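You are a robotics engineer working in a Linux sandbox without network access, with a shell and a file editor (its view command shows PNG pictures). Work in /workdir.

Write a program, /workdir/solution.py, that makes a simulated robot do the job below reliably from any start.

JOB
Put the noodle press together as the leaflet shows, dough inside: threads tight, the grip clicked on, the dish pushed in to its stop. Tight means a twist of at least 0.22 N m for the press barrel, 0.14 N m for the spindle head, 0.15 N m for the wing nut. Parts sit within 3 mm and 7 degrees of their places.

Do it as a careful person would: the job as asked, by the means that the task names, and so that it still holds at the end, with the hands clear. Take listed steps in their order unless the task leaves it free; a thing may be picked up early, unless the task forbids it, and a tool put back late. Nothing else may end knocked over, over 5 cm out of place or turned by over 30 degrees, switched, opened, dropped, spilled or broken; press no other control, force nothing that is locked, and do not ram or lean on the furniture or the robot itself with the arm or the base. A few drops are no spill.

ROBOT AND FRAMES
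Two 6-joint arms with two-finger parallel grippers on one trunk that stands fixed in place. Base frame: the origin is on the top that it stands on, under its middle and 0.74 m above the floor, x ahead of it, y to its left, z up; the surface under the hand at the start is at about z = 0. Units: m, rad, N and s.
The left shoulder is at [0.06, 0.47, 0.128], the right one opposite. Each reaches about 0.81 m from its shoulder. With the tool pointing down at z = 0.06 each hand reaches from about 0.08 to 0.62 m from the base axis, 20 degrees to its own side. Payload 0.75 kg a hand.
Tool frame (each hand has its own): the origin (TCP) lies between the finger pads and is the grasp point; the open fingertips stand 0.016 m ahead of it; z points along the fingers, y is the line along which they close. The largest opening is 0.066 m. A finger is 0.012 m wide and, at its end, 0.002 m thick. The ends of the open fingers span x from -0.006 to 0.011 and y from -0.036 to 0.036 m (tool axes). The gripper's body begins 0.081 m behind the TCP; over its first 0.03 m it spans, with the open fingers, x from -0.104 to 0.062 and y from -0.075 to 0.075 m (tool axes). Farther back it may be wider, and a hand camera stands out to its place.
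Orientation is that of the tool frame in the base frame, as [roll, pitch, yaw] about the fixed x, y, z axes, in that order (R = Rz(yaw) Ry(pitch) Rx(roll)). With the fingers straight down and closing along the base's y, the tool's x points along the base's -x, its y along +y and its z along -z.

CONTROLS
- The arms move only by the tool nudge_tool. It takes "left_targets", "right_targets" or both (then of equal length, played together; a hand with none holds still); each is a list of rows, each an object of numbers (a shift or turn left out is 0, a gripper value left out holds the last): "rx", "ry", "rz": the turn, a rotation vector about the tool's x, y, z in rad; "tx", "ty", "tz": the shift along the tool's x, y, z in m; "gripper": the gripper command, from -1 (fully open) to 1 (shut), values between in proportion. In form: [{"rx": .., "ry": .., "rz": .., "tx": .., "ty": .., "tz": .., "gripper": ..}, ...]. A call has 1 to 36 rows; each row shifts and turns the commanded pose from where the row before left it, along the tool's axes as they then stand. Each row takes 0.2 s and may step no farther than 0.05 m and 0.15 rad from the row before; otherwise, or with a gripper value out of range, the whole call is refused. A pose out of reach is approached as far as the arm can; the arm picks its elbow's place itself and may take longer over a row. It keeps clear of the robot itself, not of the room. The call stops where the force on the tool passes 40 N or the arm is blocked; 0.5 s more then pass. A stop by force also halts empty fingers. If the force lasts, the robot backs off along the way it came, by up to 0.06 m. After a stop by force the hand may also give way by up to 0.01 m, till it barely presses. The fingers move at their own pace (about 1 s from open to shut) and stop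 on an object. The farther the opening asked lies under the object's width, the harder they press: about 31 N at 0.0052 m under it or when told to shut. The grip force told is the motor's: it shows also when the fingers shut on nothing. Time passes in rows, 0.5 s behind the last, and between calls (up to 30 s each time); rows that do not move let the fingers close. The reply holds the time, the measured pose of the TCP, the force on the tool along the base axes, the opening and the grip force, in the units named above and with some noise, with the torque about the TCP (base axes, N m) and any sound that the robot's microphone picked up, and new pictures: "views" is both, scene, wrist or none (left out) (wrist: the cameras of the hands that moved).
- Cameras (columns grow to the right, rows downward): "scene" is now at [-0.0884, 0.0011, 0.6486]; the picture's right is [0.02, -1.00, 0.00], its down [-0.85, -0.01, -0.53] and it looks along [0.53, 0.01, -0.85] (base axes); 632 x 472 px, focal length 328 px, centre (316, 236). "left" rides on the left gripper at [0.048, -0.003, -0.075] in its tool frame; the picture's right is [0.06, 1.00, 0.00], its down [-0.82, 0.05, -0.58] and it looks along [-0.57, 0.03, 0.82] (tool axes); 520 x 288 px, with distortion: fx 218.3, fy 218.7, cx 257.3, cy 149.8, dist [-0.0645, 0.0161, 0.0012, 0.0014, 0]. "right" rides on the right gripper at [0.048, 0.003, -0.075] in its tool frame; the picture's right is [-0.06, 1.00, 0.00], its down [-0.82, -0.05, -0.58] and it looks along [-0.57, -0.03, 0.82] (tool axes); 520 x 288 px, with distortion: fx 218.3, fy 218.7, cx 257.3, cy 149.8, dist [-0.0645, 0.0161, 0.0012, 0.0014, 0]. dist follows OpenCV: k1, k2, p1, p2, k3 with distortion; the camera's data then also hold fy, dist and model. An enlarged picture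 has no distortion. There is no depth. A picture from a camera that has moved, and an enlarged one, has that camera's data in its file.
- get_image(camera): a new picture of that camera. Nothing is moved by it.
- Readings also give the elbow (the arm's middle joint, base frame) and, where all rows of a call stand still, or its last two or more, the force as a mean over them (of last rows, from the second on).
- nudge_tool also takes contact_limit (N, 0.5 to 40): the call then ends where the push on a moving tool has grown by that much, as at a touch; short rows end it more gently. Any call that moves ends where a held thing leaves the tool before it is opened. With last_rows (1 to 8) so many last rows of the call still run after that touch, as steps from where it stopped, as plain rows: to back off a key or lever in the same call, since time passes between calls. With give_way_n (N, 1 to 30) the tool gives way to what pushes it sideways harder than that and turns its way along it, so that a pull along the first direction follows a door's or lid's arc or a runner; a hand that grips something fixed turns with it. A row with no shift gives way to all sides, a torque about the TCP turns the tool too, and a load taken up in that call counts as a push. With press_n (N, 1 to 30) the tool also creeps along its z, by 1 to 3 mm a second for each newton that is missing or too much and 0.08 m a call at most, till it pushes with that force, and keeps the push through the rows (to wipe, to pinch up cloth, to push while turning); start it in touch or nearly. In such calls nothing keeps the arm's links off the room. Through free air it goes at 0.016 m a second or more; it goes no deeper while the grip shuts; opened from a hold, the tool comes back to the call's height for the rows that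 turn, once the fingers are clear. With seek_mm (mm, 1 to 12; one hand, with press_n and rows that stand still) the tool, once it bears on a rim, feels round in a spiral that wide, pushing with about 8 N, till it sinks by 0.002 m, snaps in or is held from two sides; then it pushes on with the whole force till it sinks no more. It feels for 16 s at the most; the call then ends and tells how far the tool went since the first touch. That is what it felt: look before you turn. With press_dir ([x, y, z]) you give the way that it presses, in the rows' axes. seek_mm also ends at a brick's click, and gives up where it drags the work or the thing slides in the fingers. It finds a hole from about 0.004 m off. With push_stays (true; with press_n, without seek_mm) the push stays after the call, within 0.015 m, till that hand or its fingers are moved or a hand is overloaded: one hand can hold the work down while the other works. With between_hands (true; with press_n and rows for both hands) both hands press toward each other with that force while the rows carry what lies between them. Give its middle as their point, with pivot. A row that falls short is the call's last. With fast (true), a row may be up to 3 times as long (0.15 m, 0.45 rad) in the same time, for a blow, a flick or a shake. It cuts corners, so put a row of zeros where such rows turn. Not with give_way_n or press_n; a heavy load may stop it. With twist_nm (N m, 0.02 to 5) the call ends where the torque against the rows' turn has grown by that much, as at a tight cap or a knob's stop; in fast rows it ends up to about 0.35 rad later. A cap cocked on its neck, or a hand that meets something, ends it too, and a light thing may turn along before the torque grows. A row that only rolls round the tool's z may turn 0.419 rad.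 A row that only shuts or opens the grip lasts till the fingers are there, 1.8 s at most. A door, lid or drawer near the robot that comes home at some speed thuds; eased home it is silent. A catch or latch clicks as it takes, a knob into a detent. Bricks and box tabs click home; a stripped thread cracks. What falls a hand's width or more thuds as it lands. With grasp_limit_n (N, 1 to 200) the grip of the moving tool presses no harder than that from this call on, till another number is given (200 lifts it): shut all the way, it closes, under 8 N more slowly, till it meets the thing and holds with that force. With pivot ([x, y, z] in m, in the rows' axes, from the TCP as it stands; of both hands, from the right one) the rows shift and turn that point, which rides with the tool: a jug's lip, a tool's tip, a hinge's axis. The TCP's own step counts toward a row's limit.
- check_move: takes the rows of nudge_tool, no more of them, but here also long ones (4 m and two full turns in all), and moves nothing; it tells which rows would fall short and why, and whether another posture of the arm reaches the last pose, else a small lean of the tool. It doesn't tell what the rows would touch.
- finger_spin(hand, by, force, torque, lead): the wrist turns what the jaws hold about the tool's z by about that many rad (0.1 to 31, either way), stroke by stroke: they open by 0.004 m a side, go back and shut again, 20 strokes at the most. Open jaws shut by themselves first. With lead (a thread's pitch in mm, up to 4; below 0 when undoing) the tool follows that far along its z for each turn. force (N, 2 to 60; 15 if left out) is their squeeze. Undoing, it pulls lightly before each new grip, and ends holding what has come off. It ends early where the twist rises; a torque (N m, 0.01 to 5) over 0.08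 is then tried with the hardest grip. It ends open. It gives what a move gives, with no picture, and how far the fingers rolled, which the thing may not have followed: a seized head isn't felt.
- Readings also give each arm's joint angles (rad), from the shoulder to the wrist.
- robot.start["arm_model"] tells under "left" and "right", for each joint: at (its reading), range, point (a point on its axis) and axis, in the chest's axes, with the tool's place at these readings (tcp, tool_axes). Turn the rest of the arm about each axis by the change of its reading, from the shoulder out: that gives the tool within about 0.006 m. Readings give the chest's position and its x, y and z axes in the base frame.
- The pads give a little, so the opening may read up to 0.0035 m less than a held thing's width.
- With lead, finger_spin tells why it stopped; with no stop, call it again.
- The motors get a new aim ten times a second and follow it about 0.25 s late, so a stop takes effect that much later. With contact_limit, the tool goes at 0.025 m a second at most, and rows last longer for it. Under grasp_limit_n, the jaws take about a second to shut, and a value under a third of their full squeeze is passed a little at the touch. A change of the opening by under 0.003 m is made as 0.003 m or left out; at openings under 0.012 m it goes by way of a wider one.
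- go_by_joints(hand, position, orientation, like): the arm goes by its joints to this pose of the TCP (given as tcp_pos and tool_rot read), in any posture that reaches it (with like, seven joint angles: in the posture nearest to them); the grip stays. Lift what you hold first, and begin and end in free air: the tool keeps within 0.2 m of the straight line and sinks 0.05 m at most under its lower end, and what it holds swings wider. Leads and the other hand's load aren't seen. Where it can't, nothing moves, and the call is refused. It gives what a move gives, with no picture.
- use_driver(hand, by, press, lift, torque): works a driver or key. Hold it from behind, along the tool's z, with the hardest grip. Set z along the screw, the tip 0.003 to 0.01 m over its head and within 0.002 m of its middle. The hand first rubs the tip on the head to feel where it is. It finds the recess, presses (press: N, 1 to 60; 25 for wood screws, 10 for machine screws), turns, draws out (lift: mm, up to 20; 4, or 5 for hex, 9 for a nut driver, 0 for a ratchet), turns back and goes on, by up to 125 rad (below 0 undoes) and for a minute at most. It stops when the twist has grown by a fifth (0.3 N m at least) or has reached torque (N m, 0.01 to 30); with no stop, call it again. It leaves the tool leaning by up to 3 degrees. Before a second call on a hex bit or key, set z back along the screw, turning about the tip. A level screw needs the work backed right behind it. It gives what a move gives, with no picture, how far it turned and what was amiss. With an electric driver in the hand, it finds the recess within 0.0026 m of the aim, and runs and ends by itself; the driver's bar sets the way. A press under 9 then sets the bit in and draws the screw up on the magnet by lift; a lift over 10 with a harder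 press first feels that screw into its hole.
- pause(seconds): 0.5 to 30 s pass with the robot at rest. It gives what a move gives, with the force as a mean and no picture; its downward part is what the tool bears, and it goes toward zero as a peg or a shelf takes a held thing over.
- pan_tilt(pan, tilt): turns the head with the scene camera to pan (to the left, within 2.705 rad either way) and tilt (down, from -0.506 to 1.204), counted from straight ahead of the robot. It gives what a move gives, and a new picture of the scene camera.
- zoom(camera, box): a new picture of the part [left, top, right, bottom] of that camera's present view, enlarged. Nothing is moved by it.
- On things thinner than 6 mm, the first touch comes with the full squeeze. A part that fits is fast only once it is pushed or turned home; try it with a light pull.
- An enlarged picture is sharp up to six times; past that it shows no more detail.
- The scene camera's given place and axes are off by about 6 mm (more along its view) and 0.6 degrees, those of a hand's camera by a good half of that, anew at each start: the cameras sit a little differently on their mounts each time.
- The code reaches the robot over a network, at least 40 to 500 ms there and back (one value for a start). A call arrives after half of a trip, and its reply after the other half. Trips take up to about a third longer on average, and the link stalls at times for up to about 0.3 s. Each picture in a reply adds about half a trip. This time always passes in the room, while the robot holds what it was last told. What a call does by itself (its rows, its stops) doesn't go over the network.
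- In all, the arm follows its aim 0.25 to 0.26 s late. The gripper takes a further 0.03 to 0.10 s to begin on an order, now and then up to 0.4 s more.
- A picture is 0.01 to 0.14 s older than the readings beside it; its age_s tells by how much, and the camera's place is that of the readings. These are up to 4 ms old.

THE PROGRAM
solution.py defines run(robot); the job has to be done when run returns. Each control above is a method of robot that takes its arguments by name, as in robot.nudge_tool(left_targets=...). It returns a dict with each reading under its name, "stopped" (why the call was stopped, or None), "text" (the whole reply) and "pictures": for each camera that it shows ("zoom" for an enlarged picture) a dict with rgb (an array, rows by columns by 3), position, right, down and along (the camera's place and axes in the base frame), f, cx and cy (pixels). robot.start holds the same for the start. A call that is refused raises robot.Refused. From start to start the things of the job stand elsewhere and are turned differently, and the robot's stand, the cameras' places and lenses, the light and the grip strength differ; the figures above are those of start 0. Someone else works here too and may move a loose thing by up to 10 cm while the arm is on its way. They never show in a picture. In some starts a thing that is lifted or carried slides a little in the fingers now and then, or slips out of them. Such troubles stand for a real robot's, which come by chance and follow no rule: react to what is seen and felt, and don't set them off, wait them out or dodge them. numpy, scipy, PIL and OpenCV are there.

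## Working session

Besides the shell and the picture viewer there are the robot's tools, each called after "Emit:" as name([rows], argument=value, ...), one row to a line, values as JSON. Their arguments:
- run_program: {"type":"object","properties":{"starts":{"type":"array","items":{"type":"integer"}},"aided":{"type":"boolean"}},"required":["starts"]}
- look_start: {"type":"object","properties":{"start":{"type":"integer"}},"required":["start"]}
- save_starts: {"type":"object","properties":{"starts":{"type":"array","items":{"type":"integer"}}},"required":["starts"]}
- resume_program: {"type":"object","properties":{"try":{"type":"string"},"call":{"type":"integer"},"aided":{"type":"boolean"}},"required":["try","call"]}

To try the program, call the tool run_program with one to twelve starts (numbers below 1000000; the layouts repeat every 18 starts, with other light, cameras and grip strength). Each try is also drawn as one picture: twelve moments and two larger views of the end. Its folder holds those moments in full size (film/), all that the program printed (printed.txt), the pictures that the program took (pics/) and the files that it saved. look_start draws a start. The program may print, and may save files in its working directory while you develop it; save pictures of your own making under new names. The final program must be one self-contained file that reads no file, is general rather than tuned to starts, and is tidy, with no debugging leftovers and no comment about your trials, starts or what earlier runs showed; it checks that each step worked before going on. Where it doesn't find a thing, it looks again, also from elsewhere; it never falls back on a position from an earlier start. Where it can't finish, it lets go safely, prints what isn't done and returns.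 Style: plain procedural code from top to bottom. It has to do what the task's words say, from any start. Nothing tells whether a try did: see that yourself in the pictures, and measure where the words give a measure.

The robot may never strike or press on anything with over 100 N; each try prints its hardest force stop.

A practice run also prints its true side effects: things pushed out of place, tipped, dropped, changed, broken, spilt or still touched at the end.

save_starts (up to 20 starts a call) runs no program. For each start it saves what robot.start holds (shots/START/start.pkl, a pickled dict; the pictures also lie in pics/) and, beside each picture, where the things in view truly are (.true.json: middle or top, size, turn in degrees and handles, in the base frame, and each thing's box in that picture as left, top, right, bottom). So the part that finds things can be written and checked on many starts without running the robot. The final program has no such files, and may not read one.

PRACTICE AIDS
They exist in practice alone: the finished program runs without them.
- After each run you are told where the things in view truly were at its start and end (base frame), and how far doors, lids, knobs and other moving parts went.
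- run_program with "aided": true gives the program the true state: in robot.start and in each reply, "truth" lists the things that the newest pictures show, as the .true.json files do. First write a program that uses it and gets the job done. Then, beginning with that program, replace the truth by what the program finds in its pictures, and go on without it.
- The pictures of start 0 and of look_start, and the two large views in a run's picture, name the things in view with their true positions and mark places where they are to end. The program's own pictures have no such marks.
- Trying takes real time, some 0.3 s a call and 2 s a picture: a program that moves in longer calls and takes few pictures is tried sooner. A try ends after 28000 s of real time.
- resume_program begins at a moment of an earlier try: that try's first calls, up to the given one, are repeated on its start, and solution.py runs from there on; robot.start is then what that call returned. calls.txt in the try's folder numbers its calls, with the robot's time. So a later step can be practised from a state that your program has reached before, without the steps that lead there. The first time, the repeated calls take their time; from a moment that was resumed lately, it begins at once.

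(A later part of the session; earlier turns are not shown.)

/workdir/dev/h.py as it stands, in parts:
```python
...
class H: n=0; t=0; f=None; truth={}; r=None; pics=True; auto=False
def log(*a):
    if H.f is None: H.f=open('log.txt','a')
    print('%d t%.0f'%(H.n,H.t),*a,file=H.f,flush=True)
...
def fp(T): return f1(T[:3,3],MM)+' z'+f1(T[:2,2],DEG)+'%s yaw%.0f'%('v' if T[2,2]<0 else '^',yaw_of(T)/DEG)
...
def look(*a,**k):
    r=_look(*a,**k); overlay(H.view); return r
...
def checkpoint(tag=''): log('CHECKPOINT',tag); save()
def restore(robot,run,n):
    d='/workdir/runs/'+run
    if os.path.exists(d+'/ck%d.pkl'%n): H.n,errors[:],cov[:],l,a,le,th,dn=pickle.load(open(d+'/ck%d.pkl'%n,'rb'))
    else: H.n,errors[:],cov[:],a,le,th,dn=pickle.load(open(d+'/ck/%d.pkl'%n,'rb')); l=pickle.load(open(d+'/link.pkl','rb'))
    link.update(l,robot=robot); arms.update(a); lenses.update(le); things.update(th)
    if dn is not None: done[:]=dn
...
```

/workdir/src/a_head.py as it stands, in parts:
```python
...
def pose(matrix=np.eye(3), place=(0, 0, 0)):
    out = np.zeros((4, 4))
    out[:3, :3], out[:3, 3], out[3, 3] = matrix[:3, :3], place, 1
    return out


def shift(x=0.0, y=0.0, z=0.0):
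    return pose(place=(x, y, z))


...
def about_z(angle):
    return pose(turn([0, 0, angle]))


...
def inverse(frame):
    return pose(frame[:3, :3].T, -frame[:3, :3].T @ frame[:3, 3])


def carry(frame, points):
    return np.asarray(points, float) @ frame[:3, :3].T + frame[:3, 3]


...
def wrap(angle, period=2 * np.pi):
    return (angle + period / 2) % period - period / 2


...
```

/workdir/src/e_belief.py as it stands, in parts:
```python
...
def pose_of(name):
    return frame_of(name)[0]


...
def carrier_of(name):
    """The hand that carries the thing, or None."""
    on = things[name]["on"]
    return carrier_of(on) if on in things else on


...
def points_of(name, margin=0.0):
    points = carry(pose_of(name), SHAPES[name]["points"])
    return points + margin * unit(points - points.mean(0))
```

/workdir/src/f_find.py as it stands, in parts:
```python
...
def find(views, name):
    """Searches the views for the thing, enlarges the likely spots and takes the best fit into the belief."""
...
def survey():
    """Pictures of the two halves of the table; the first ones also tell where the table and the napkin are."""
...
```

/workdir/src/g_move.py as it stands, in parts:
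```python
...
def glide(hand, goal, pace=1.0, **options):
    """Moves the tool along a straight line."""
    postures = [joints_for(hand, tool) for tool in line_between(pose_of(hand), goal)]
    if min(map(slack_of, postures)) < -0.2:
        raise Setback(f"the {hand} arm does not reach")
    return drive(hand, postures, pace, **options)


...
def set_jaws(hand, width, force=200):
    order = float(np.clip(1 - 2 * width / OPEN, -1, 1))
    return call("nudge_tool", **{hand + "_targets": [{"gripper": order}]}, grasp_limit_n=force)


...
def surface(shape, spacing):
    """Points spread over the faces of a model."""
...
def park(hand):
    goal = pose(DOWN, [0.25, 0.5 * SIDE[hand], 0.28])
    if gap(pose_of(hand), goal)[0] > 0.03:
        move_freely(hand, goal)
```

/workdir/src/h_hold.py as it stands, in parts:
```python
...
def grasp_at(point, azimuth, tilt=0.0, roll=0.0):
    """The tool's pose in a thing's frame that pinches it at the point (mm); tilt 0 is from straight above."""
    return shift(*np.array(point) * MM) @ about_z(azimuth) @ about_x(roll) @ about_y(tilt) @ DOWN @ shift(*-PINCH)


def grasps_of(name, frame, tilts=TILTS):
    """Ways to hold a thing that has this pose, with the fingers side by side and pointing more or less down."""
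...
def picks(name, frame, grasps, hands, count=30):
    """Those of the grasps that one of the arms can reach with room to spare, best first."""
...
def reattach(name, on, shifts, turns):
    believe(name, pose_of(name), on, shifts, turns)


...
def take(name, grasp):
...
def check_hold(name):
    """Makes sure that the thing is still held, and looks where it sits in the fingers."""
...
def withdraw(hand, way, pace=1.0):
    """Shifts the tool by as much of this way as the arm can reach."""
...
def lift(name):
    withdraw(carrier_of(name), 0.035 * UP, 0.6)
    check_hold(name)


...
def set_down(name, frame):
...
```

```bash
cd /workdir; cat src/g_move.py src/h_hold.py
```

```text
# ---------------------------------------------------------------- moving the arms

OPEN = 65.9 * MM
PLAY = np.array([4.5, 28, 8.2, 3.5, 2, 4.5]) / 1000
SAFE_RANGE = np.array([[-2.9, 2.9], [-1.6, 1.15], [0.56, 2.85], [-2.9, 2.9], [0.25, 2.12], [-2.98, 2.98]])
HAND_SOLIDS = [box(-22, 22, -77, 77, -100, -75), box(20, 64, -13, 13, -95, -68), box(-42, 15, -21, 21, -135, -100),
               box(-42, 28, -35, 35, -225, -135),
               np.array([(x, y, z) for x, z in ((-110, -96), (-120, -119), (-77, -139), (-42, -135), (-42, -105))
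                         for y in (-23, 23)])]


class Setback(Exception):
    """A step did not go as planned; the robot looks again and starts it anew."""


def slack_of(joints):
    """How far the joints are from their safe limits, and the wrist from the waist's axis, in rad."""
    if joints is None:
        return -1.0
    outward = UPPER_ARM * np.sin(joints[1] + CRANKED) + FOREARM * np.sin(joints[1] + joints[2])
    return min((joints - SAFE_RANGE[:, 0]).min(), (SAFE_RANGE[:, 1] - joints).min(), 6 * (outward - 0.1))


def joints_for(hand, tool):
    """The joint readings at which the tool truly has this pose, or None."""
    own = errors[SLOTS[hand]]
    joints = backward(hand, shift(*-own[6:9]) @ tool @ inverse(nudged(own[9:15])))
    return None if joints is None else joints - own[:6]


def play_of(hand):
    """How far each joint may trail its aim; the shoulder's friction grows with the reach."""
    wrist = links_of(hand, arms[hand]["joints"])[4][:3, 3]
    return PLAY * [1, np.linalg.norm((wrist - shoulder(hand))[:2]), 1, 1, 1, 1]


def row_of(change):
    return dict(zip(("tx", "ty", "tz", "rx", "ry", "rz"), map(float, np.r_[change[:3, 3], turn_of(change)])))


def drive(hand, postures, pace=1.0, touching=False, **options):
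    """Runs the joints through the postures, with the aim leading each joint by its play."""
    arm, play = arms[hand], play_of(hand)
    start = now = arm["joints"]
    lead, aims = (arm["aim"] - now).clip(-play, play), [arm["aim"]]
    for posture in postures:
        change = posture - now
        lead = np.where(np.abs(change) > 0.0008, 0.9 * play * np.sign(change), lead)
        far, angle = np.sum([gap(forward(hand, now + change * k / 4), forward(hand, now + change * (k + 1) / 4))
                             for k in range(4)], 0)
        count = int(max(far / 0.03, angle / 0.11, np.abs(change).max() / 0.15) / pace) + 1
        first = int(np.abs(now + lead - aims[-1]).max() < 0.002)
        aims += [now + lead + change * k / count for k in range(first, count + 1)]
        now = posture
    aims[-1:] = [aims[-1] + (aims[-2] - aims[-1]) * share for share in (0.45, 0.15, 0)]
    tools = [forward(hand, aim) for aim in aims]
    rows = [row_of(inverse(a) @ b) for a, b in zip(tools, tools[1:])]
    for first in range(0, len(rows), 36):
        reply = call("nudge_tool", **{hand + "_targets": rows[first:first + 36]}, **options)
        if reply["stopped"]:
            arm["aim"] = arm["joints"]
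            return reply
    arm["aim"] = aims[-1]
    if not touching:
        lag, moved = aims[-1] - arm["joints"], (arm["joints"] - start) * np.sign(lead) > 0.002
        arm["aim"] = arm["joints"] + np.where(moved, (lag + play * np.sign(lead)) / 2, lag).clip(-1.2 * play, 1.2 * play)
    return reply


def line_between(start, goal):
    """Poses along the straight way to the goal."""
    far, angle = gap(start, goal)
    count = int(max(far / 0.01, angle / 0.08)) + 1
    return [pose(start[:3, :3] @ turn(turn_of(inverse(start) @ goal) * k / count),
                 start[:3, 3] + (goal - start)[:3, 3] * k / count) for k in range(1, count + 1)]


def glide(hand, goal, pace=1.0, **options):
    """Moves the tool along a straight line."""
    postures = [joints_for(hand, tool) for tool in line_between(pose_of(hand), goal)]
    if min(map(slack_of, postures)) < -0.2:
        raise Setback(f"the {hand} arm does not reach")
    return drive(hand, postures, pace, **options)


def settle(hand, goal, within=0.8 * MM, tries=4):
    """Moves the tool to the goal and corrects what the soft joints leave over; returns the distance left."""
    for _ in range(tries):
        off = np.linalg.norm((pose_of(hand) - goal)[:3, 3] * [1, 1, 0.6])
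        if off < within and gap(pose_of(hand), goal)[1] < 20 * within or glide(hand, goal)["stopped"]:
            break
    return gap(pose_of(hand), goal)[0]


def set_jaws(hand, width, force=200):
    order = float(np.clip(1 - 2 * width / OPEN, -1, 1))
    return call("nudge_tool", **{hand + "_targets": [{"gripper": order}]}, grasp_limit_n=force)


# ---------------------------------------------------------------- keeping clear

def surface(shape, spacing):
    """Points spread over the faces of a model."""
    points = []
    for hull in shape["hulls"]:
        for corners in hull["points"][ConvexHull(hull["points"]).simplices]:
            shares = np.linspace(0, 1, int(np.linalg.norm(corners - np.roll(corners, 1, 0), axis=1).max() / spacing * 2) + 2)
            points += [corners[0] + (corners[1] - corners[0]) * u + np.outer(shares[shares <= 1.001 - u], corners[2] - corners[0])
                       for u in shares]
    points = np.vstack(points)
    return points[np.unique(np.round(points / spacing), axis=0, return_index=True)[1]]


SURFACES = {name: surface(shape, np.clip(shape["radius"] / 14, 3 * MM, 12 * MM)) for name, shape in SHAPES.items()}
TRUNK = surface(model([("black", lathe((48, 0), (48, 60))), ("black", lathe((30, 60), (30, 500)))]), 15 * MM)


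def obstacles(without=()):
    """Points on everything that stands on the table."""
    return np.vstack([TRUNK, link.get("cloth", TRUNK[:0])] + [carry(pose_of(name), SURFACES[name]) for name in things
                                                   if name not in without and not carrier_of(name)])


def bulk_of(solids):
    """Corners and face planes of convex solids given in mm."""
    planes = [np.unique(ConvexHull(points * MM).equations.round(5), axis=0) for points in solids]
    return {"corners": np.vstack(solids) * MM, "planes": np.vstack(planes),
            "starts": np.cumsum([0] + [len(rows) for rows in planes[:-1]])}


def hand_bulk(width, loads=()):
    """The hand at this opening with boxes round its loads, given as (name, pose in the tool's frame)."""
    sections = [(-3, 8, 0, 2, 16), (-12, 15, 0, 15, -15), (-26, 27, 0, 29, -48), (-26, 27, 0, 29, -76)]
    solids = [np.vstack([finger_section(*a, side), finger_section(*b, side)]) + [0, side * width / MM / 2, 0]
              for a, b in zip(sections, sections[1:]) for side in (1, -1)]
    for name, frame in loads:
        limits = np.c_[SHAPES[name]["points"].min(0), SHAPES[name]["points"].max(0)]
        solids.append(carry(frame, box(*limits.ravel())) / MM)
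    return bulk_of(solids + HAND_SOLIDS)


def present_bulk(hand):
    return hand_bulk(arms[hand]["width"], [(name, inverse(pose_of(hand)) @ pose_of(name)) for name in things
                                           if carrier_of(name) == hand])


def room(tool, bulk, cloud):
    """The distance from the bulk at this pose to the nearest of the points, up to 40 mm."""
    local = carry(inverse(tool), cloud)
    local = local[((local > bulk["corners"].min(0) - 0.04) & (local < bulk["corners"].max(0) + 0.04)).all(1)]
    sides = bulk["planes"][:, :3] @ local.T + bulk["planes"][:, 3:]
    return np.maximum.reduceat(sides, bulk["starts"]).min(initial=0.04)


def arm_room(hand, joints, bulk, cloud):
    """The distance from the hand and forearm to the table and the points."""
    own = errors[SLOTS[hand]]
    links = [shift(*own[6:9]) @ frame for frame in links_of(hand, joints + own[:6])]
    local = carry(inverse(links[3]), cloud[cloud[:, 2] > 0.05])
    local[:, 2] = np.maximum(np.abs(local[:, 2] - SIDE[hand] * FOREARM / 2) - FOREARM / 2, 0)
    return min(room(links[6], bulk, cloud), carry(links[6], bulk["corners"])[:, 2].min(),
               np.linalg.norm(local, axis=1).min() - 0.04)


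def travel(hand, goal):
    """Takes the tool through free air to the goal, by a way round where the straight one is blocked."""
    for other in SIDE:
        if other != hand:
            park(other)
    move_freely(hand, goal)


def move_freely(hand, goal):
    start, end = arms[hand]["joints"], joints_for(hand, goal)
    if slack_of(end) < -0.1:
        raise Setback(f"the {hand} arm does not reach")
    bulk, cloud = present_bulk(hand), obstacles()
    ends = [(joints, arm_room(hand, joints, bulk, cloud) - 2 * MM) for joints in (start, end)]
    least = min(slack_of(start), slack_of(end), 0) - 0.01

    def blocked(joints):
        margin = min(25 * MM, *(free + 0.04 * np.linalg.norm(joints - near) for near, free in ends))
        return slack_of(joints) < least or arm_room(hand, joints, bulk, cloud) < margin

    for attempt in range(600):
        swerve = np.sqrt(attempt) * 0.05 * (RANDOM.standard_normal(6) + 0.4 * RANDOM.standard_normal((2, 6)))
        swerve *= [0.3, 0.7, 0.7, 0.4, 0.7, 0.3]
        vias = (start + np.outer(np.sort(RANDOM.uniform(size=2)), end - start) + swerve).clip(*SAFE_RANGE.T)
        way = [start, *vias, end] if attempt else [start, end]
        if not any(map(blocked, way[1:-1])) and not any(
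                blocked(a + (b - a) * share) for a, b in zip(way, way[1:])
                for share in RANDOM.permutation(np.linspace(0, 1, int(np.abs(b - a).max() / 0.03) + 2))):
            if drive(hand, way[1:])["stopped"]:
                raise Setback(f"the {hand} arm was stopped on its way")
            return
    raise Setback(f"no free way for the {hand} arm")


def park(hand):
    goal = pose(DOWN, [0.25, 0.5 * SIDE[hand], 0.28])
    if gap(pose_of(hand), goal)[0] > 0.03:
        move_freely(hand, goal)


# ---------------------------------------------------------------- choosing a grasp

PINCH = np.array([1.0, 0, 9]) * MM
# Where each thing is pinched (mm), its width there (mm) and the squeeze (N); the crank has its pin as well.
HOLDS = {"stand": ((0, 0, 53.5), 49, 200), "die": ((0, 0, 9.5), 48.2, 200), "barrel": ((0, 0, 48), 50.2, 200),
         "dough": ((0, 0, 32), 39, 2), "head": ((0, 0, 15), 57.8, 200), "crank": ((2, 0, 9.5), 22.6, 200),
         "nut": ((0, 0, 15), 39.8, 200), "grip": ((0, 0, 19), 21.5, 200), "dish": ((30, 34.3, 13), 2.8, 200),
         "pin": ((57.2, 0, 25), 7.6, 200)}
TILTS = np.array([sign * tilt for tilt in (15, 30, 40, 45, 50, 55, 70, 90, 110, 130, 135) for sign in (1, -1)] + [0]) * DEG
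HOVER = 0.07
BODY = bulk_of(HAND_SOLIDS)


def grasp_at(point, azimuth, tilt=0.0, roll=0.0):
    """The tool's pose in a thing's frame that pinches it at the point (mm); tilt 0 is from straight above."""
    return shift(*np.array(point) * MM) @ about_z(azimuth) @ about_x(roll) @ about_y(tilt) @ DOWN @ shift(*-PINCH)


def grasps_of(name, frame, tilts=TILTS):
    """Ways to hold a thing that has this pose, with the fingers side by side and pointing more or less down."""
    upright = frame[2, 2] > 0.8
    hold = "pin" if name == "crank" and not upright else name
    point, width, force = HOLDS[hold]
    if name == "dish":
        ways = [(np.multiply(point, (end, side, 1)), azimuth, -12 * DEG * side * np.cos(azimuth))
                for end in (1, -1) for side in (1, -1) for azimuth in (0, np.pi)]
    elif hold == "crank":
        ways = [(point, azimuth, 0) for azimuth in (0, np.pi)]
    elif hold == "nut":
        ways = [(point, azimuth, 0) for azimuth in (np.pi / 2, -np.pi / 2)]
    else:
        across = np.arctan2(frame[2, 1], frame[2, 0])
        ways = [(point, across + azimuth, 0) for azimuth in np.arange(0, 360, 15 if abs(frame[2, 2]) > 0.8 else 180) * DEG]
    low = hold == "nut" and not upright and abs(frame[2, 0]) > 0.1
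    grasps = [{"pose": grasp_at(point, azimuth, tilt, roll), "hold": hold, "azimuth": azimuth, "tilt": tilt, "low": low,
               "width": width * MM, "open": min(OPEN, (width + (9 if low else 20)) * MM), "force": force}
              for point, azimuth, roll in ways for tilt in tilts]
    if low:
        evening = about_z(0.3 * wrap(np.arctan2(frame[2, 1], frame[2, 0]) - np.pi / 2, np.pi))
        for grasp in grasps:
            grasp["pose"] = evening @ shift(z=-3 * MM if -80 * DEG < grasp["tilt"] < 0 else 0.5 * MM) @ grasp["pose"]
    return [grasp for grasp in grasps if (frame @ grasp["pose"])[2, 2] < -0.6]


def finger_points(grasp):
    """Corners along the fingers' lower ends, open and shut."""
    return np.vstack([finger_section(-3 - 0.29 * up, 8 + 0.23 * up, 0, 2 + 0.42 * up, 16 - up, side) * MM
                      + [0, side * width / 2, 0] for up in (0, 6, 14) for side in (1, -1)
                      for width in (grasp["open"], grasp["width"])])


def above_floor(frame, grasp):
    """The tool's pose for the grasp, raised so that the fingertips stay clear of what the thing lies on."""
    tool = frame @ grasp["pose"]
    points = carry(tool, finger_points(grasp))
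    return shift(z=max(0, (floor_under(points) + 1.2 * MM - points[:, 2]).max())) @ tool


def ease_of(hand, tool, hover=HOVER):
    """How far from its joints' limits the arm stays at the pose and when hovering behind it."""
    return min(slack_of(joints_for(hand, tool @ shift(z=-back))) for back in (0, hover))


def room_for(hand, name, tool, opening):
    """The clearance of the fingers and of the rest of the arm at the pose and on the way to it."""
    parts, everything, bulk = obstacles((name, "beige", "blue")), obstacles((name,)), hand_bulk(opening)
    ways = [tool @ shift(z=-back) for back in (0, HOVER / 2, HOVER)]
    return (min(room(way, bulk, parts) for way in ways),
            min(arm_room(hand, joints_for(hand, way), BODY, everything) for way in ways))


def picks(name, frame, grasps, hands, count=30):
    """Those of the grasps that one of the arms can reach with room to spare, best first."""
    options = []
    for grasp in grasps:
        for hand in hands:
            if ease_of(hand, frame @ grasp["pose"]) > 0:
                tool = above_floor(frame, grasp)
                ease, lifted = ease_of(hand, tool), gap(tool, frame @ grasp["pose"])[0] / MM
                if ease > 0 and lifted < (14 if grasp["low"] else 6):
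                    cost = 3 * max(0, 0.4 - ease) + 0.15 * lifted + 1 + tool[2, 2] + RANDOM.uniform(0, 0.05)
                    options.append({**grasp, "hand": hand, "tool": tool, "cost": cost})
    found = []
    for option in sorted(options, key=lambda option: option["cost"]):
        fingers, body = room_for(option["hand"], name, option["tool"], option["open"])
        if fingers > 1.5 * MM and body > 5 * MM:
            option["cost"] += max(0, 1 - fingers / (12 * MM)) + max(0, 1 - body / (20 * MM))
            found.append(option)
            if len(found) == count:
                break
    return sorted(found, key=lambda option: option["cost"])


# ---------------------------------------------------------------- taking and setting down

def reattach(name, on, shifts, turns):
    believe(name, pose_of(name), on, shifts, turns)


def spot(name, camera, shifts, turns):
    """Looks for a thing where it should be, then more widely; tells whether it was seen."""
    for scale in (1, 3):
        doubt(name, np.multiply(shifts, scale), np.multiply(turns, scale))
        if name in look(camera, points_of(name, 0.02)):
            return True
    return False


def approach(name, grasp):
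    """Brings the open hand close to a thing, looking at it twice on the way."""
    hand = grasp["hand"]
    set_jaws(hand, grasp["open"])
    travel(hand, above_floor(pose_of(name), grasp) @ shift(z=-HOVER))
    for back in (HOVER, 0.03):
        settle(hand, above_floor(pose_of(name), grasp) @ shift(z=-back), 4 * MM, 2)
        if not spot(name, hand, [1.5, 1.5, 0.2], [1, 1, 2]):
            raise Setback(f"the {name} is not where it was")


def take(name, grasp):
    hand = grasp["hand"]
    approach(name, grasp)
    settle(hand, shift(z=3 * MM * grasp["low"]) @ above_floor(pose_of(name), grasp), 1.2 * MM, 5)
    if grasp["low"]:
        glide(hand, shift(z=-3 * MM) @ above_floor(pose_of(name), grasp), touching=True)
    set_jaws(hand, 0, grasp["force"])
    if not -4.5 * MM < arms[hand]["width"] - grasp["width"] < 3 * MM:
        raise Setback(f"the {name} is not between the fingers")
    arms[hand]["held"] = arms[hand]["width"]
    offset = (inverse(pose_of(hand)) @ pose_of(name) @ grasp["pose"])[1, 3]
    believe(name, shift(*-offset * pose_of(hand)[:3, 1]) @ pose_of(name), hand, 1.0, 2.0)


def tool_for(name, frame):
    """The pose of the carrying tool that puts the thing at this pose."""
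    return frame @ inverse(things[name]["local"])


def check_hold(name):
    """Makes sure that the thing is still held, and looks where it sits in the fingers."""
    hand = carrier_of(name)
    if arms[hand]["width"] < 0.6 * arms[hand]["held"]:
        raise Setback(f"the {name} has left the fingers")
    if not spot(name, hand, [1.5, 0.3, 1.5], [1, 3, 1]) and name != "dough":
        raise Setback(f"the {name} has slid in the fingers")


def withdraw(hand, way, pace=1.0):
    """Shifts the tool by as much of this way as the arm can reach."""
    for share in np.linspace(1, 0.1, 10):
        goal = shift(*way * share) @ pose_of(hand)
        if slack_of(joints_for(hand, goal)) > -0.1:
            glide(hand, goal, pace)
            return


def lift(name):
    withdraw(carrier_of(name), 0.035 * UP, 0.6)
    check_hold(name)


def let_go(name, on, shifts, turns, back=0.06):
    """Eases the push, opens the fingers and draws the hand back."""
    hand = carrier_of(name)
    drive(hand, [arms[hand]["joints"]], touching=True)
    reattach(name, on, shifts, turns)
    set_jaws(hand, min(OPEN, arms[hand]["width"] + 18 * MM))
    withdraw(hand, -back * pose_of(hand)[:3, 2])


def set_down(name, frame):
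    hand = carrier_of(name)
    travel(hand, tool_for(name, shift(z=0.03) @ frame))
    check_hold(name)
    settle(hand, tool_for(name, shift(z=6 * MM) @ frame), 2 * MM, 3)
    for depth in (1, 3):
        glide(hand, tool_for(name, shift(z=-depth * MM) @ frame), touching=True)
    let_go(name, None, [2, 2, 0], [1, 1, 4])
    believe(name, resting(name, pose(frame, pose_of(name)[:3, 3])), None, 0.7, 1)
    if not spot(name, hand, [2, 2, 0.2], [1, 1, 4] if frame[2, 2] > 0.9 else [7, 7, 4]):
        raise Setback(f"the {name} did not stay where it was set down")


# ---------------------------------------------------------------- fetching a part

# The tilt in degrees at which a part lies on its side.
SIDEWAYS = {"barrel": 94, "dough": 90, "head": 113, "pin": 90, "nut": 90, "grip": 87}
LEAN = (-56 * DEG, 46 * DEG)


def free_spots(name):
    """Level places on the table or a board with free room round them, as (x, y, z, room)."""
    spots = GRID[::10, ::10][cv2.erode(link["table"], np.ones((41, 41)))[::10, ::10] > 0]
    cloud = np.vstack([obstacles((name, "beige", "blue"))[::5, :2], link["reserved"]])
    rim = circle(1, 0)[::2] * (np.linalg.norm(SHAPES[name]["points"][:, :2], axis=1).max() + 10 * MM)
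    found = []
    for x, y in spots[(spots[:, 0] > 0.1) & (np.abs(spots[:, 1]) < 0.5)]:
        heights = floor_under(np.vstack([rim, 0.5 * rim]) + [x, y, 0])
        free = np.linalg.norm(cloud - [x, y], axis=1).min() - np.linalg.norm(rim[0])
        if np.ptp(heights) < MM and free > 0.012:
            found.append((x, y, heights[0], free))
    return np.array(found).reshape(-1, 4)


def place_for(name, grasp, pitch, spots, good):
    """A pose at one of the spots, for which good holds, where the hand can set the thing down; or None."""
    hand, rest = grasp["hand"], about_y(pitch) @ about_z(-grasp["azimuth"])
    rest = shift(*-carry(rest, SHAPES[name]["middle"]) * [1, 1, 0] * (name != "crank" or pitch != 0)) @ rest
    rest = shift(z=-carry(rest, SHAPES[name]["points"])[:, 2].min()) @ rest
    rests, tries = [about_z(heading) @ rest for heading in np.arange(12) * 30 * DEG], 0
    for x, y, z, _ in spots[np.linalg.norm(spots[:, :2] - shoulder(hand)[:2], axis=1) < 0.7]:
        frames = [shift(x, y, z) @ rest for rest in rests]
        eases = np.array([min(ease_of(hand, frame @ grasp["pose"]), 0.5) + RANDOM.uniform(0, 0.02) for frame in frames])
        for index in np.argsort(-eases)[:(eases > 0.12).sum()][:4]:
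            fingers, body = room_for(hand, name, frames[index] @ grasp["pose"], grasp["open"])
            if fingers > 12 * MM and body > 7 * MM and good(frames[index]):
                return frames[index]
            tries += 1
        if tries > 60:
            break
    return None


def next_move(name, hands, ready):
    """A grasp and a place that bring a part nearer to being ready for these hands: upright and within reach."""
    frame, spots = pose_of(name), free_spots(name)
    far = np.min([np.linalg.norm(spots[:, :2] - shoulder(hand)[:2], axis=1) for hand in hands], 0)
    costs = (0.5 * np.linalg.norm(spots[:, :2] - frame[:2, 3], axis=1) - 5 * np.minimum(spots[:, 3], 0.07)
             + 2 * np.maximum(np.abs(far - 0.39) - 0.07, 0) + RANDOM.uniform(0, 0.03, len(spots)))
    spots, far = spots[np.argsort(costs)], far[np.argsort(costs)]
    options = picks(name, frame, grasps_of(name, frame), SIDE, 200)
    lying = SIDEWAYS.get(options[0]["hold"], 0) * DEG if options else 0

    def can_stand(place):
        return picks(name, place, grasps_of(name, place, TILTS[(TILTS > LEAN[0]) & (TILTS < LEAN[1])]), SIDE, 1)

    for pitches, within, good in (([0], 0.57, ready), ([0], 1, lambda place: True), ({lying, -lying}, 1, can_stand)):
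        moves = [(grasp, pitch) for grasp in options for pitch in pitches if LEAN[0] < grasp["tilt"] + pitch < LEAN[1]]
        kinds = {(grasp["hand"], grasp["tilt"], pitch): (grasp, pitch) for grasp, pitch in moves[::-1]}
        for grasp, pitch in sorted(kinds.values(), key=lambda move: move[0]["cost"] + abs(move[0]["tilt"] + move[1]) / 2
                                   + 0.5 * (move[0]["hand"] not in hands)):
            place = place_for(name, grasp, pitch, spots[far < within], good)
            if place is not None:
                return grasp, place
    raise Setback(f"no arm can get at the {name}")


def move_on(name, hands, ready):
    grasp, place = next_move(name, hands, ready)
    take(name, grasp)
    lift(name)
    set_down(name, place)


def fetch(name, hands, grasps_for):
    """Takes a part with one of the grasps that it is mounted with, first standing it up or passing it on."""
    def ready(frame):
        if frame[2, 2] < 0.8:
            return []
        return sorted((option for hand in hands for option in picks(name, frame, grasps_for(hand, frame), [hand], 8)),
                      key=lambda option: option["cost"])

    for _ in range(5):
        options = ready(pose_of(name))
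        if options:
            take(name, options[0])
            lift(name)
            return options[0]
        move_on(name, hands, ready)
    raise Setback(f"the {name} does not get within reach")
```

```bash
cd /workdir; cat dev/h.py dev/x.py dev/replay.py dev/world.py dev/l.sh dev/s.sh dev/m.py dev/lib.py; cat solution.py
```

```text
# dev harness: logging, overlays, checkpoints
exec(open('/workdir/dev/lib.py').read())
from PIL import Image
class H: n=0; t=0; f=None; truth={}; r=None; pics=True; auto=False
def log(*a):
    if H.f is None: H.f=open('log.txt','a')
    print('%d t%.0f'%(H.n,H.t),*a,file=H.f,flush=True)
def f1(v,k=1): return '['+' '.join('%.1f'%(x/k) for x in v)+']'
def fp(T): return f1(T[:3,3],MM)+' z'+f1(T[:2,2],DEG)+'%s yaw%.0f'%('v' if T[2,2]<0 else '^',yaw_of(T)/DEG)
_call=call
def call(control,**k):
    if H.auto and H.n: save()
    r=_call(control,**k); H.n+=1; H.t=r.get('t',H.t)
    for t in r.get('truth',[]) or []: H.truth[t['name']]=t
    if 'left_tcp_pos' in r:
        H.r=r; hs=[h for h in SIDE if h+'_targets' in k or k.get('hand')==h]
        o={a:b for a,b in k.items() if 'targets' not in a and a!='hand'}
        for h in hs:
            log(' ',h[0].upper(),control[:5],len(k.get(h+'_targets',[])),o or '',fp(pose_of(h)),'F',f1(r[h+'_ft_force']),'Mz%.2f'%r[h+'_wrist_torque'][2],'w%.1f/%.0f'%(r[h+'_width']/MM,r[h+'_finger_force']),r['stopped'] or '')
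        x=[l for l in r['text'].split('\n') if l and not l.startswith(('t:','left_','right_','left joints','right joints','chest','head pan','truth'))]
        if x and control!='pan_tilt': log('    >',' | '.join(x)[:420])
    return r
_observe=observe
def observe(view,bodies):
    e0=errors.copy(); b0=[middle_of(b) for b in bodies]; c0=camera_of(view['camera'])[0]
    r=_observe(view,bodies); c1=camera_of(view['camera'])[0]
    if bodies:
        mv={b['name']:np.linalg.norm(carry(inverse(c1),middle_of(body_of(b['name'])))-carry(inverse(c0),m))/MM for b,m in zip(bodies,b0) if b['name'] in things}
        log('    see',view['camera'],' '.join('%s %.2f/%.1f'%(n,s,mv.get(n,0)) for n,s in r.items()) or 'NONE','cam %.1f/%.2f'%(gap(c0,c1)[0]/MM,gap(c0,c1)[1]/DEG))
    H.view=view
    return r
def overlay(view,tag=''):
    if H.pics:
        view['pose']=camera_of(view['camera'])[0]
        Image.fromarray(draw(view,occluders(view),k=1.0 if view['camera']=='scene' else 1.25)).save('v%04d%s.jpg'%(H.n,tag),quality=88)
_look=look
def look(*a,**k):
    r=_look(*a,**k); overlay(H.view); return r
def save():
    if 'table' in link and (not os.path.exists('link.pkl') or H.n%25==0): pickle.dump({k:v for k,v in link.items() if k!='robot'},open('link.pkl','wb'))
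    os.makedirs('ck',exist_ok=True); pickle.dump((H.n,errors,cov,arms,lenses,things,globals().get('done')),open('ck/%d.pkl'%H.n,'wb'))
def checkpoint(tag=''): log('CHECKPOINT',tag); save()
def restore(robot,run,n):
    d='/workdir/runs/'+run
    if os.path.exists(d+'/ck%d.pkl'%n): H.n,errors[:],cov[:],l,a,le,th,dn=pickle.load(open(d+'/ck%d.pkl'%n,'rb'))
    else: H.n,errors[:],cov[:],a,le,th,dn=pickle.load(open(d+'/ck/%d.pkl'%n,'rb')); l=pickle.load(open(d+'/link.pkl','rb'))
    link.update(l,robot=robot); arms.update(a); lenses.update(le); things.update(th)
    if dn is not None: done[:]=dn
def azim(name,yaw): return yaw*DEG-yaw_of(pose_of(name))
def rel(a,b): log('rel',a,'in',b,fp(inverse(pose_of(b))@pose_of(a)))
def state():
    for n in things: log('   ',n,things[n]['on'] or '',fp(pose_of(n)))
    for h in SIDE: log('   ',h,f1(errors[SLOTS[h]][:6],DEG),f1(errors[SLOTS[h]][6:9],MM),f1(errors[SLOTS[h]][15:18],MM),f1(errors[SLOTS[h]][18:21],DEG))
exec(open('/workdir/dev/h.py').read())
def seat(name,z,base='stand',x=0):
    F=pose_of(name); S=pose_of(base)
    return tool_for(name,shift(*carry(S,[x,0,z]))@aligning(F[:3,2],UP)@pose(F))
def both(h,name,m=0.03):
    look(h,points_of(name,m)); look('scene',points_of(name,m)); rel(name,'stand')
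def still(h,n=3,**k):
    r=call('nudge_tool',**{h+'_targets':[{}]*n},**k); arms[h]['aim']=arms[h]['joints']; return r
def spin(h,**k):
    r=call('finger_spin',hand=h,**k); arms[h]['aim']=arms[h]['joints']; log('q6 %.2f'%arms[h]['joints'][5]); return r
def raw(tag,cam,pts):
    v=snapshot(cam,pts); Image.fromarray(draw(v,[])).save('v%04d%s.jpg'%(H.n,tag),quality=92)
def q6(h): return -SIDE[h]*arms[h]['joints'][5]
def roll(h,by,step=0.2,**k):
    n=int(np.ceil(abs(by)/step)); a=q6(h)
    r=call('nudge_tool',**{h+'_targets':[{'rz':by/n}]*n},**k); arms[h]['aim']=arms[h]['joints']; H.tot=getattr(H,'tot',0)+q6(h)-a; log('+ %.3f/%.3f tot %.2f'%(q6(h)-a,by,H.tot)); return r
def regrip(h,q,z,force=200,base='stand',back=14):
    set_jaws(h,min(OPEN,arms[h]['width']+back*MM))
    P=carry(pose_of(base),[0,0,z]); T=pose_of(h); T=pose(aligning(T[:3,2],-UP)@T@about_z(q-q6(h)),P)@shift(x=-PINCH[0])
    drive(h,[joints_for(h,T)],2); settle(h,T); set_jaws(h,0,force)
def upright(name,mounter):
    ok=lambda F: any(g['final'] and ease_of(mounter,F@g['pose'])>0.15 for g in finals)
    finals=[g for g in grasps_of(name,np.eye(4)) if g['final']][::1 if name in('crank','nut','dish') else 6]
    t=time.process_time(); P=picks(name,pose_of(name),lambda h,g:-0.97<g['tilt']<0.8); log('picks',[(g['hand'],round(g['tilt']/DEG),float(round(g["cost"],2))) for g in P[:6]],time.process_time()-t)
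    for g in P[:6]:
        F=places_for(name,g,np.eye(4),ok)
        if F is not None: break
    log('place',fp(F),time.process_time()-t)
    take(name,g); lift(name); rel(name,g['hand']); set_down(name,F); log(fp(pose_of(name)))
def final(name,hand):
    P=picks(name,pose_of(name),lambda h,g:g['final'],[hand]); log('final',[float(round(g["cost"],2)) for g in P[:6]]); take(name,P[0]); lift(name); rel(name,hand)
def seat(name,z,base='stand',x=0,yaw=180):
    h=carrier_of(name); T=pose_of(h); F=pose_of(name); S=pose_of(base); A=aligning(F[:3,2],UP)
    return tool_for(name,shift(*carry(S,[x,0,z]))@about_z(yaw*DEG-yaw_of(A@T))@A@pose(F))
def roll(h,by,sink=0.0,step=0.15,**k):
    n=int(abs(by)/step)+1; a=q6(h)
    r=call('nudge_tool',**{h+'_targets':[{'rz':by/n,'tz':sink/n}]*n},**k)
    arms[h]['aim']=arms[h]['joints'] if r['stopped'] else backward(h,forward(h,arms[h]['aim'])@about_z(by)@shift(z=sink))
    H.tot=getattr(H,'tot',0)+q6(h)-a; log('+ %.3f/%.3f tot %.2f'%(q6(h)-a,by,H.tot)); return r
def regrip(h,q,point,force=200,back=14):
    set_jaws(h,min(OPEN,arms[h]['width']+back*MM))
    T=pose_of(h); T=pose(aligning(T[:3,2],-UP)@T@about_z(q-q6(h)),point)@shift(*-PINCH*[0,1,1])
    drive(h,[joints_for(h,T)],2.5); settle(h,T,1*MM,3); set_jaws(h,0,force)
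def truth(*names):
    r=call('zoom',camera='scene',box=[200,150,430,330])
    for n in names:
        t=H.truth.get(FULL[n]); log('TRUE',n,{k:v for k,v in t.items() if k not in('name','box','size')} if t else None)
def retreat(hand,far):
    for back in np.arange(far,0.004,-0.005):
        goal=pose_of(hand)@shift(z=-back)
        if slack_of(joints_for(hand,goal))>-0.1:
            glide(hand,goal); return
def square_scores(hand):
    look(hand,points_of('head',0.02))
    view=snapshot(hand,carry(pose_of('head'),[[0,0,0.045],[0,0,0.08]])); F=pose_of('head'); F=pose(aligning(UP,F[:3,2]),F[:3,3])
    stud={'model':{**SHAPES['head'],'hulls':SHAPES['head']['hulls'][-1:]},'pose':F}; sc=[]
    for y in range(90):
        _,px,nr=outline(view,{'model':SQUARE,'pose':F@about_z(y*DEG)},[stud],3.0)
        o,s=edges_across(view,px,nr,4); sc.append((np.sqrt(s)*np.exp(-0.5*(o/1.8)**2)).max(1).mean())
    log('square',np.argmax(sc),max(sc)); return np.array(sc)
def resync(h):
    r=call('go_by_joints',hand=h,position=list(H.r[h+'_tcp_pos']),orientation=list(H.r[h+'_tool_rot'])); arms[h]['aim']=arms[h]['joints']; return r
exec(open('/workdir/dev/x.py').read())
import json
H.f=sys.stdout; H.pics=False
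def picture(f):
    j=json.load(open(f[:-4]+'.json')); j['rgb']=np.array(Image.open(f).convert('RGB')); return j
def view_from(f,camera):
    v=make_view(picture(f)); v['camera']=camera; v['pose']=camera_of(camera)[0]; return v
exec(open('/workdir/dev/replay.py').read())
from util import *
poses=pickle.load(open('/workdir/data/poses.pkl','rb')); cams=pickle.load(open('/workdir/data/cams.pkl','rb'))
class Fake:
    def __init__(s,d): s.d=d; s.start={**d['r'],'pictures':{'scene':d['scene'],'left':d['left2'],'right':d['right2']}}; s.n=0
    def zoom(s,camera,box):
        f=s.d['scene']; b=np.array(box,float); s.n+=1
        if b[2]-b[0]>450: return {'pictures':{'zoom':f}}
        c=((b[:2]+b[2:])/2-[f['cx'],f['cy']])/f['f']
        L=list(s.d['zoom'].values()) if b[2]-b[0]<170 else []
        off=lambda p:np.abs(c*p['f']+[p['cx'],p['cy']]-[316,236]).max()
        L=[p for p in L if off(p)<130] or s.d['over']
        return {'pictures':{'zoom':min(L,key=off)}}
def world(s):
    f=f'/workdir/data/world{s}.pkl'
    things.clear(); link.clear(); errors[:]=0; cov[:]=0
    if not os.path.exists(f):
        H.f=open('/dev/null','w'); begin(Fake(load(s))); V=survey()
        for n in SHAPES:
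            ok=find(V,n)
            if not ok: print(s,n,'not found')
        pickle.dump((errors,cov,{k:v for k,v in link.items() if k!='robot'},arms,lenses,things),open(f,'wb')); H.f=sys.stdout
    errors[:],cov[:],l,a,le,th=pickle.load(open(f,'rb')); link.update(l); arms.update(a); lenses.update(le); things.update(th)
#!/bin/bash
# l.sh run [from] [to]
awk -v a=${2:-0} -v b=${3:-99999} '$1>=a && $1<=b' /workdir/runs/$1/log.txt | grep -v "see .* finger" | sed "s/{'grasp_limit_n': 200}//;s/  */ /g;s/ nudge / /;s/; the commanded pose is now the measured one//;s/'//g" | grep -v -E "^[0-9]+ t[0-9]+ > stopped in row[^|]*$" | awk '{ if ($3=="+") {$1="";$2=""; printf "%s", $0} else printf "\n%s", $0 }' | cut -c1-${W:-220}; echo
#!/bin/bash
# short log: s.sh run from to
W=${W:-160} /workdir/dev/l.sh "$@" | sed -E 's/ F \[[^]]*\]//; s/ Mz[-0-9.]*//; s/ (blue|beige) [0-9./]*//g; s/ cam [0-9./]*$//; s/^([0-9]+) t[0-9]+/\1/' | grep -v -E "see (left|right|scene)$"
import sys,glob,re,numpy as np
sys.path.insert(0,'/workdir/dev')
from util import *
# m.py run a b [cols] [scale]: montage of overlays with call numbers in a..b
run,a,b=sys.argv[1],int(sys.argv[2]),int(sys.argv[3]); cols=int(sys.argv[4]) if len(sys.argv)>4 else 2; sc=float(sys.argv[5]) if len(sys.argv)>5 else 1
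fs=[f for f in sorted(glob.glob(f'/workdir/runs/{run}/v*.jpg')) if a<=int(re.search(r'/v(\d+)',f)[1])<=b]
ims=[np.array(Image.open(f)) for f in fs]
grid(ims,'/tmp/a.png',cols,sc,labels=[f.split('/')[-1] for f in fs]); print(len(fs))
import sys,os,pickle,time,glob
os.environ['OMP_NUM_THREADS']='1'; os.environ['OPENBLAS_NUM_THREADS']='1'
sys.path.insert(0,'/workdir/dev')
for f in sorted(glob.glob('/workdir/src/?_*.py')): exec(compile(open(f).read(),f,'exec'))
np.set_printoptions(suppress=True,linewidth=200)
FULL={'stand':'noodle press stand','die':'noodle die','dough':'dough roll','crank':'crank','dish':'noodle dish','barrel':'press barrel','head':'spindle head','nut':'wing nut','grip':'crank grip','beige':'beige prep board','blue':'blue prep board'}
def draw(view,bodies,others=(),k=1.0):
    im=view['rgb'].astype(float); im=np.clip(np.sqrt(im/np.percentile(im,85))*190,0,255)
    if k!=1: im=cv2.warpAffine(im,np.array([[k,0,0],[0,k,0]],float),tuple(int(x) for x in view['size']*k),flags=cv2.INTER_CUBIC)
    im=np.ascontiguousarray(np.clip(im,0,255).astype(np.uint8))
    for b in bodies:
        _,px,_=outline(view,b,[*bodies,*others],5/k)
        for u in px*k: cv2.circle(im,(int(u[0]*16),int(u[1]*16)),12,(255,0,255),-1,cv2.LINE_AA,4)
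    return im
exec(open('/workdir/dev/x.py').read())
def run(robot):
    H.auto=True; restore(robot,'028_start0',406); link['reserved']=np.zeros((0,2))
    h='right'; n='nut'
    fetch(n,[h],lambda hand,frame:grasps_of(n,frame,[0])); rel(n,h); checkpoint('held')
    at=lambda z:seat(n,z*MM,'head')
    travel(h,at(97)); check_hold(n)
    for z in (90,86):
        settle(h,at(z)); look(h,points_of(n,0.03)); rel(n,'head')
    checkpoint('above')
    for z in (80,76,72):
        glide(h,at(z),touching=True); rel(n,'head')
    look(h,points_of(n,0.03)); look('scene',points_of(n,0.03)); rel(n,'head'); checkpoint('on')
```

```bash
cd /workdir; ls runs | tail -12; dev/s.sh 030_start0 | head -60; python dev/m.py 030_start0 400 440 3 0.8
```

```text
019_start0
020_start0
021_start0
022_start0
023_start0
024_start0
025_start0
026_start0
027_start0
028_start0
029_start0
030_start0

407 R 1 [425.3 -320.1 52.2] z[-33.2 21.5]v yaw112 w49.2/0 
408 R 35 [443.3 -341.1 80.7] z[-28.0 30.0]v yaw-73 w49.2/0 
409 see right nut 0.83/3.1
410 R 8 [422.0 -322.6 54.2] z[-27.6 30.8]v yaw-72 w49.2/0 
411 see right nut 0.80/0.5 stand 0.82/0.5
412 R 6 [407.6 -306.3 34.8] z[-27.8 30.7]v yaw-71 w49.2/0 
413 R 4 [408.2 -305.7 30.8] z[-27.7 30.9]v yaw-71 w49.2/0 
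414 R 1 [407.4 -306.3 28.7] z[-27.8 30.8]v yaw-71 w10.0/31 

2
```

View /workdir/start0/pics/000_scene.png

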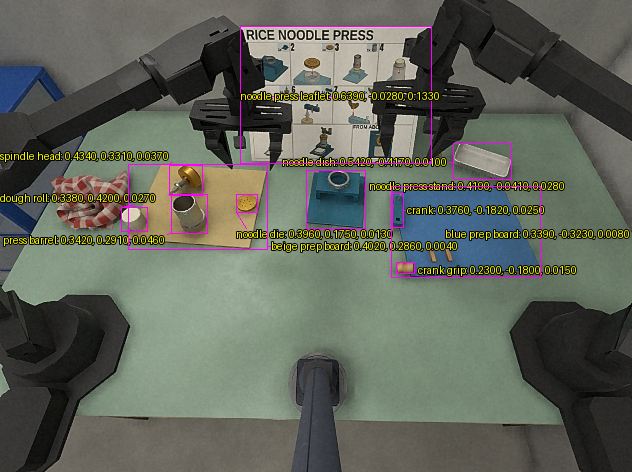

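```bash
cd /workdir; python - <<'E'
import re
s=open('src/h_hold.py').read()
a=s.index('    low = hold == "nut" and not upright'); b=s.index('def finger_points')
s=s[:a]+'''    grasps = [{"pose": grasp_at(point, azimuth, tilt, roll), "hold": hold, "azimuth": azimuth, "tilt": tilt,
               "width": width * MM, "open": min(OPEN, (width + 20) * MM), "force": force, "low": False}
              for point, azimuth, roll in ways for tilt in tilts]
    if name == "nut" and not upright:
        grasps = [scooping(frame, grasp) for grasp in grasps if abs(grasp["tilt"]) < 91 * DEG]
    return [grasp for grasp in grasps if (frame @ grasp["pose"])[2, 2] < -0.6]


def scooping(frame, grasp):
    """A lying nut may rest on a wing tip, so it gets a light pinch with both fingertips down on the surface."""
    tool = about_z(wrap(np.arctan2(frame[2, 1], frame[2, 0]) - np.pi / 2, np.pi)) @ grasp["pose"]
    corner = carry(tool, np.array([7.5 if (frame @ tool)[2, 0] < 0 else -2.2, 0, 16]) * MM)
    place = (12.3 + 4.3 * abs(grasp["tilt"])) * MM * UP - 8.4 * MM * frame[2, :3]
    return {**grasp, "pose": shift(*place - corner) @ tool, "force": 8, "low": True}


'''+s[b:]
s=s.replace('lifted < (14 if grasp["low"] else 6)','lifted < 6')
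s=s.replace('glide(hand, shift(z=-3 * MM) @ above_floor','glide(hand, shift(z=-4 * MM) @ above_floor')
open('src/h_hold.py','w').write(s)
E
cat > solution.py <<'E'
exec(open('/workdir/dev/x.py').read())
def run(robot):
    H.auto=True; restore(robot,'028_start0',406); link['reserved']=np.zeros((0,2))
    h='right'; n='nut'; res=[]
    for tilt in (50,70,90,50,70,45,50,90):
        try:
            F=pose_of(n)
            P=picks(n,F,grasps_of(n,F,np.array([tilt,-tilt])*DEG),[h])
            if not P: log('no pick',tilt); continue
            g=P[0]; log('TRY',round(g['tilt']/DEG),'roll %.0f'%(np.arcsin(F[2,0])/DEG),fp(F))
            take(n,g); look(h,points_of(n,0.02)); log('grasp err',fp(inverse(g['pose'])@inverse(pose_of(n))@pose_of(h)))
            lift(n); withdraw(h,0.05*UP); check_hold(n); log('grasp err',fp(inverse(g['pose'])@inverse(pose_of(n))@pose_of(h)))
            res.append((round(g['tilt']/DEG),'ok',round(arms[h]['width']/MM,1)))
            B=pose(about_z(RANDOM.uniform(-0.5,0.5))@F,F[:3,3])
            set_down(n,B)
        except Setback as e:
            log('SETBACK',e); res.append((tilt,str(e)))
            if carrier_of(n): reattach(n,None,5,5)
            set_jaws(h,OPEN); withdraw(h,0.08*UP); park(h); find(survey(),n)
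            if pose_of(n)[2,2]>0.8: break
    print(res); checkpoint('end')
E
```

```text
(no output)
```

Emit:
resume_program(try="028_start0", call=406)

```text
start 0: the program ran to its end; ended at 878 s after 139 calls; force stops 0; side effects: none; picture: runs/031_start0/film.png
truly, at the start (base frame, m): noodle press stand middle [0.419, -0.041, 0.028], turned -96.0 degrees; noodle die middle [0.396, 0.175, 0.013], turned 13.0 degrees; dough roll middle [0.338, 0.42, 0.027], turned 34.0 degrees; crank middle [0.376, -0.182, 0.025], turned -9.0 degrees; noodle dish middle [0.542, -0.417, 0.01], turned 153.0 degrees; press barrel middle [0.342, 0.291, 0.046], turned 86.0 degrees; spindle head middle [0.434, 0.331, 0.037], turned 147.0 degrees; wing nut middle [0.574, -0.302, 0.009], turned -91.0 degrees; crank grip middle [0.23, -0.18, 0.015], turned 140.0 degrees; beige prep board middle [0.402, 0.286, 0.004], turned -94.0 degrees; blue prep board middle [0.339, -0.323, 0.008], turned -86.0 degrees; noodle press leaflet middle [0.639, -0.028, 0.133], turned -90.0 degrees
truly, at the end (base frame, m): noodle press stand middle [0.243, -0.026, 0.028], turned -74.0 degrees; crank middle [0.292, -0.012, 0.173], turned 14.0 degrees; noodle dish middle [0.542, -0.417, 0.01], turned 153.0 degrees; press barrel middle [0.265, -0.02, 0.082], turned 71.0 degrees; spindle head middle [0.265, -0.02, 0.143], turned 104.0 degrees; wing nut middle [0.406, -0.263, 0.016], turned 27.0 degrees; crank grip middle [0.205, -0.166, 0.011], turned 142.0 degrees; napkin middle [0.393, 0.553, 0.019], its own corners [[0.388, 0.567, 0.001], [0.329, 0.482, 0.001], [0.484, 0.516, 0.001], [0.448, 0.68, -0.017]], 23% lying open; blue prep board middle [0.365, -0.312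, 0.008], turned -85.0 degrees; beige prep board middle [0.402, 0.286, 0.004], turned -94.0 degrees
[(50, 'the nut is not between the fingers'), (70, 'the nut has left the fingers'), (90, 'ok', 36.3), (50, 'the nut has left the fingers'), (70, 'the nut has left the fingers'), (45, 'the nut is not between the fingers'), (50, 'the nut has left the fingers'), (90, 'the nut has left the fingers')]
```

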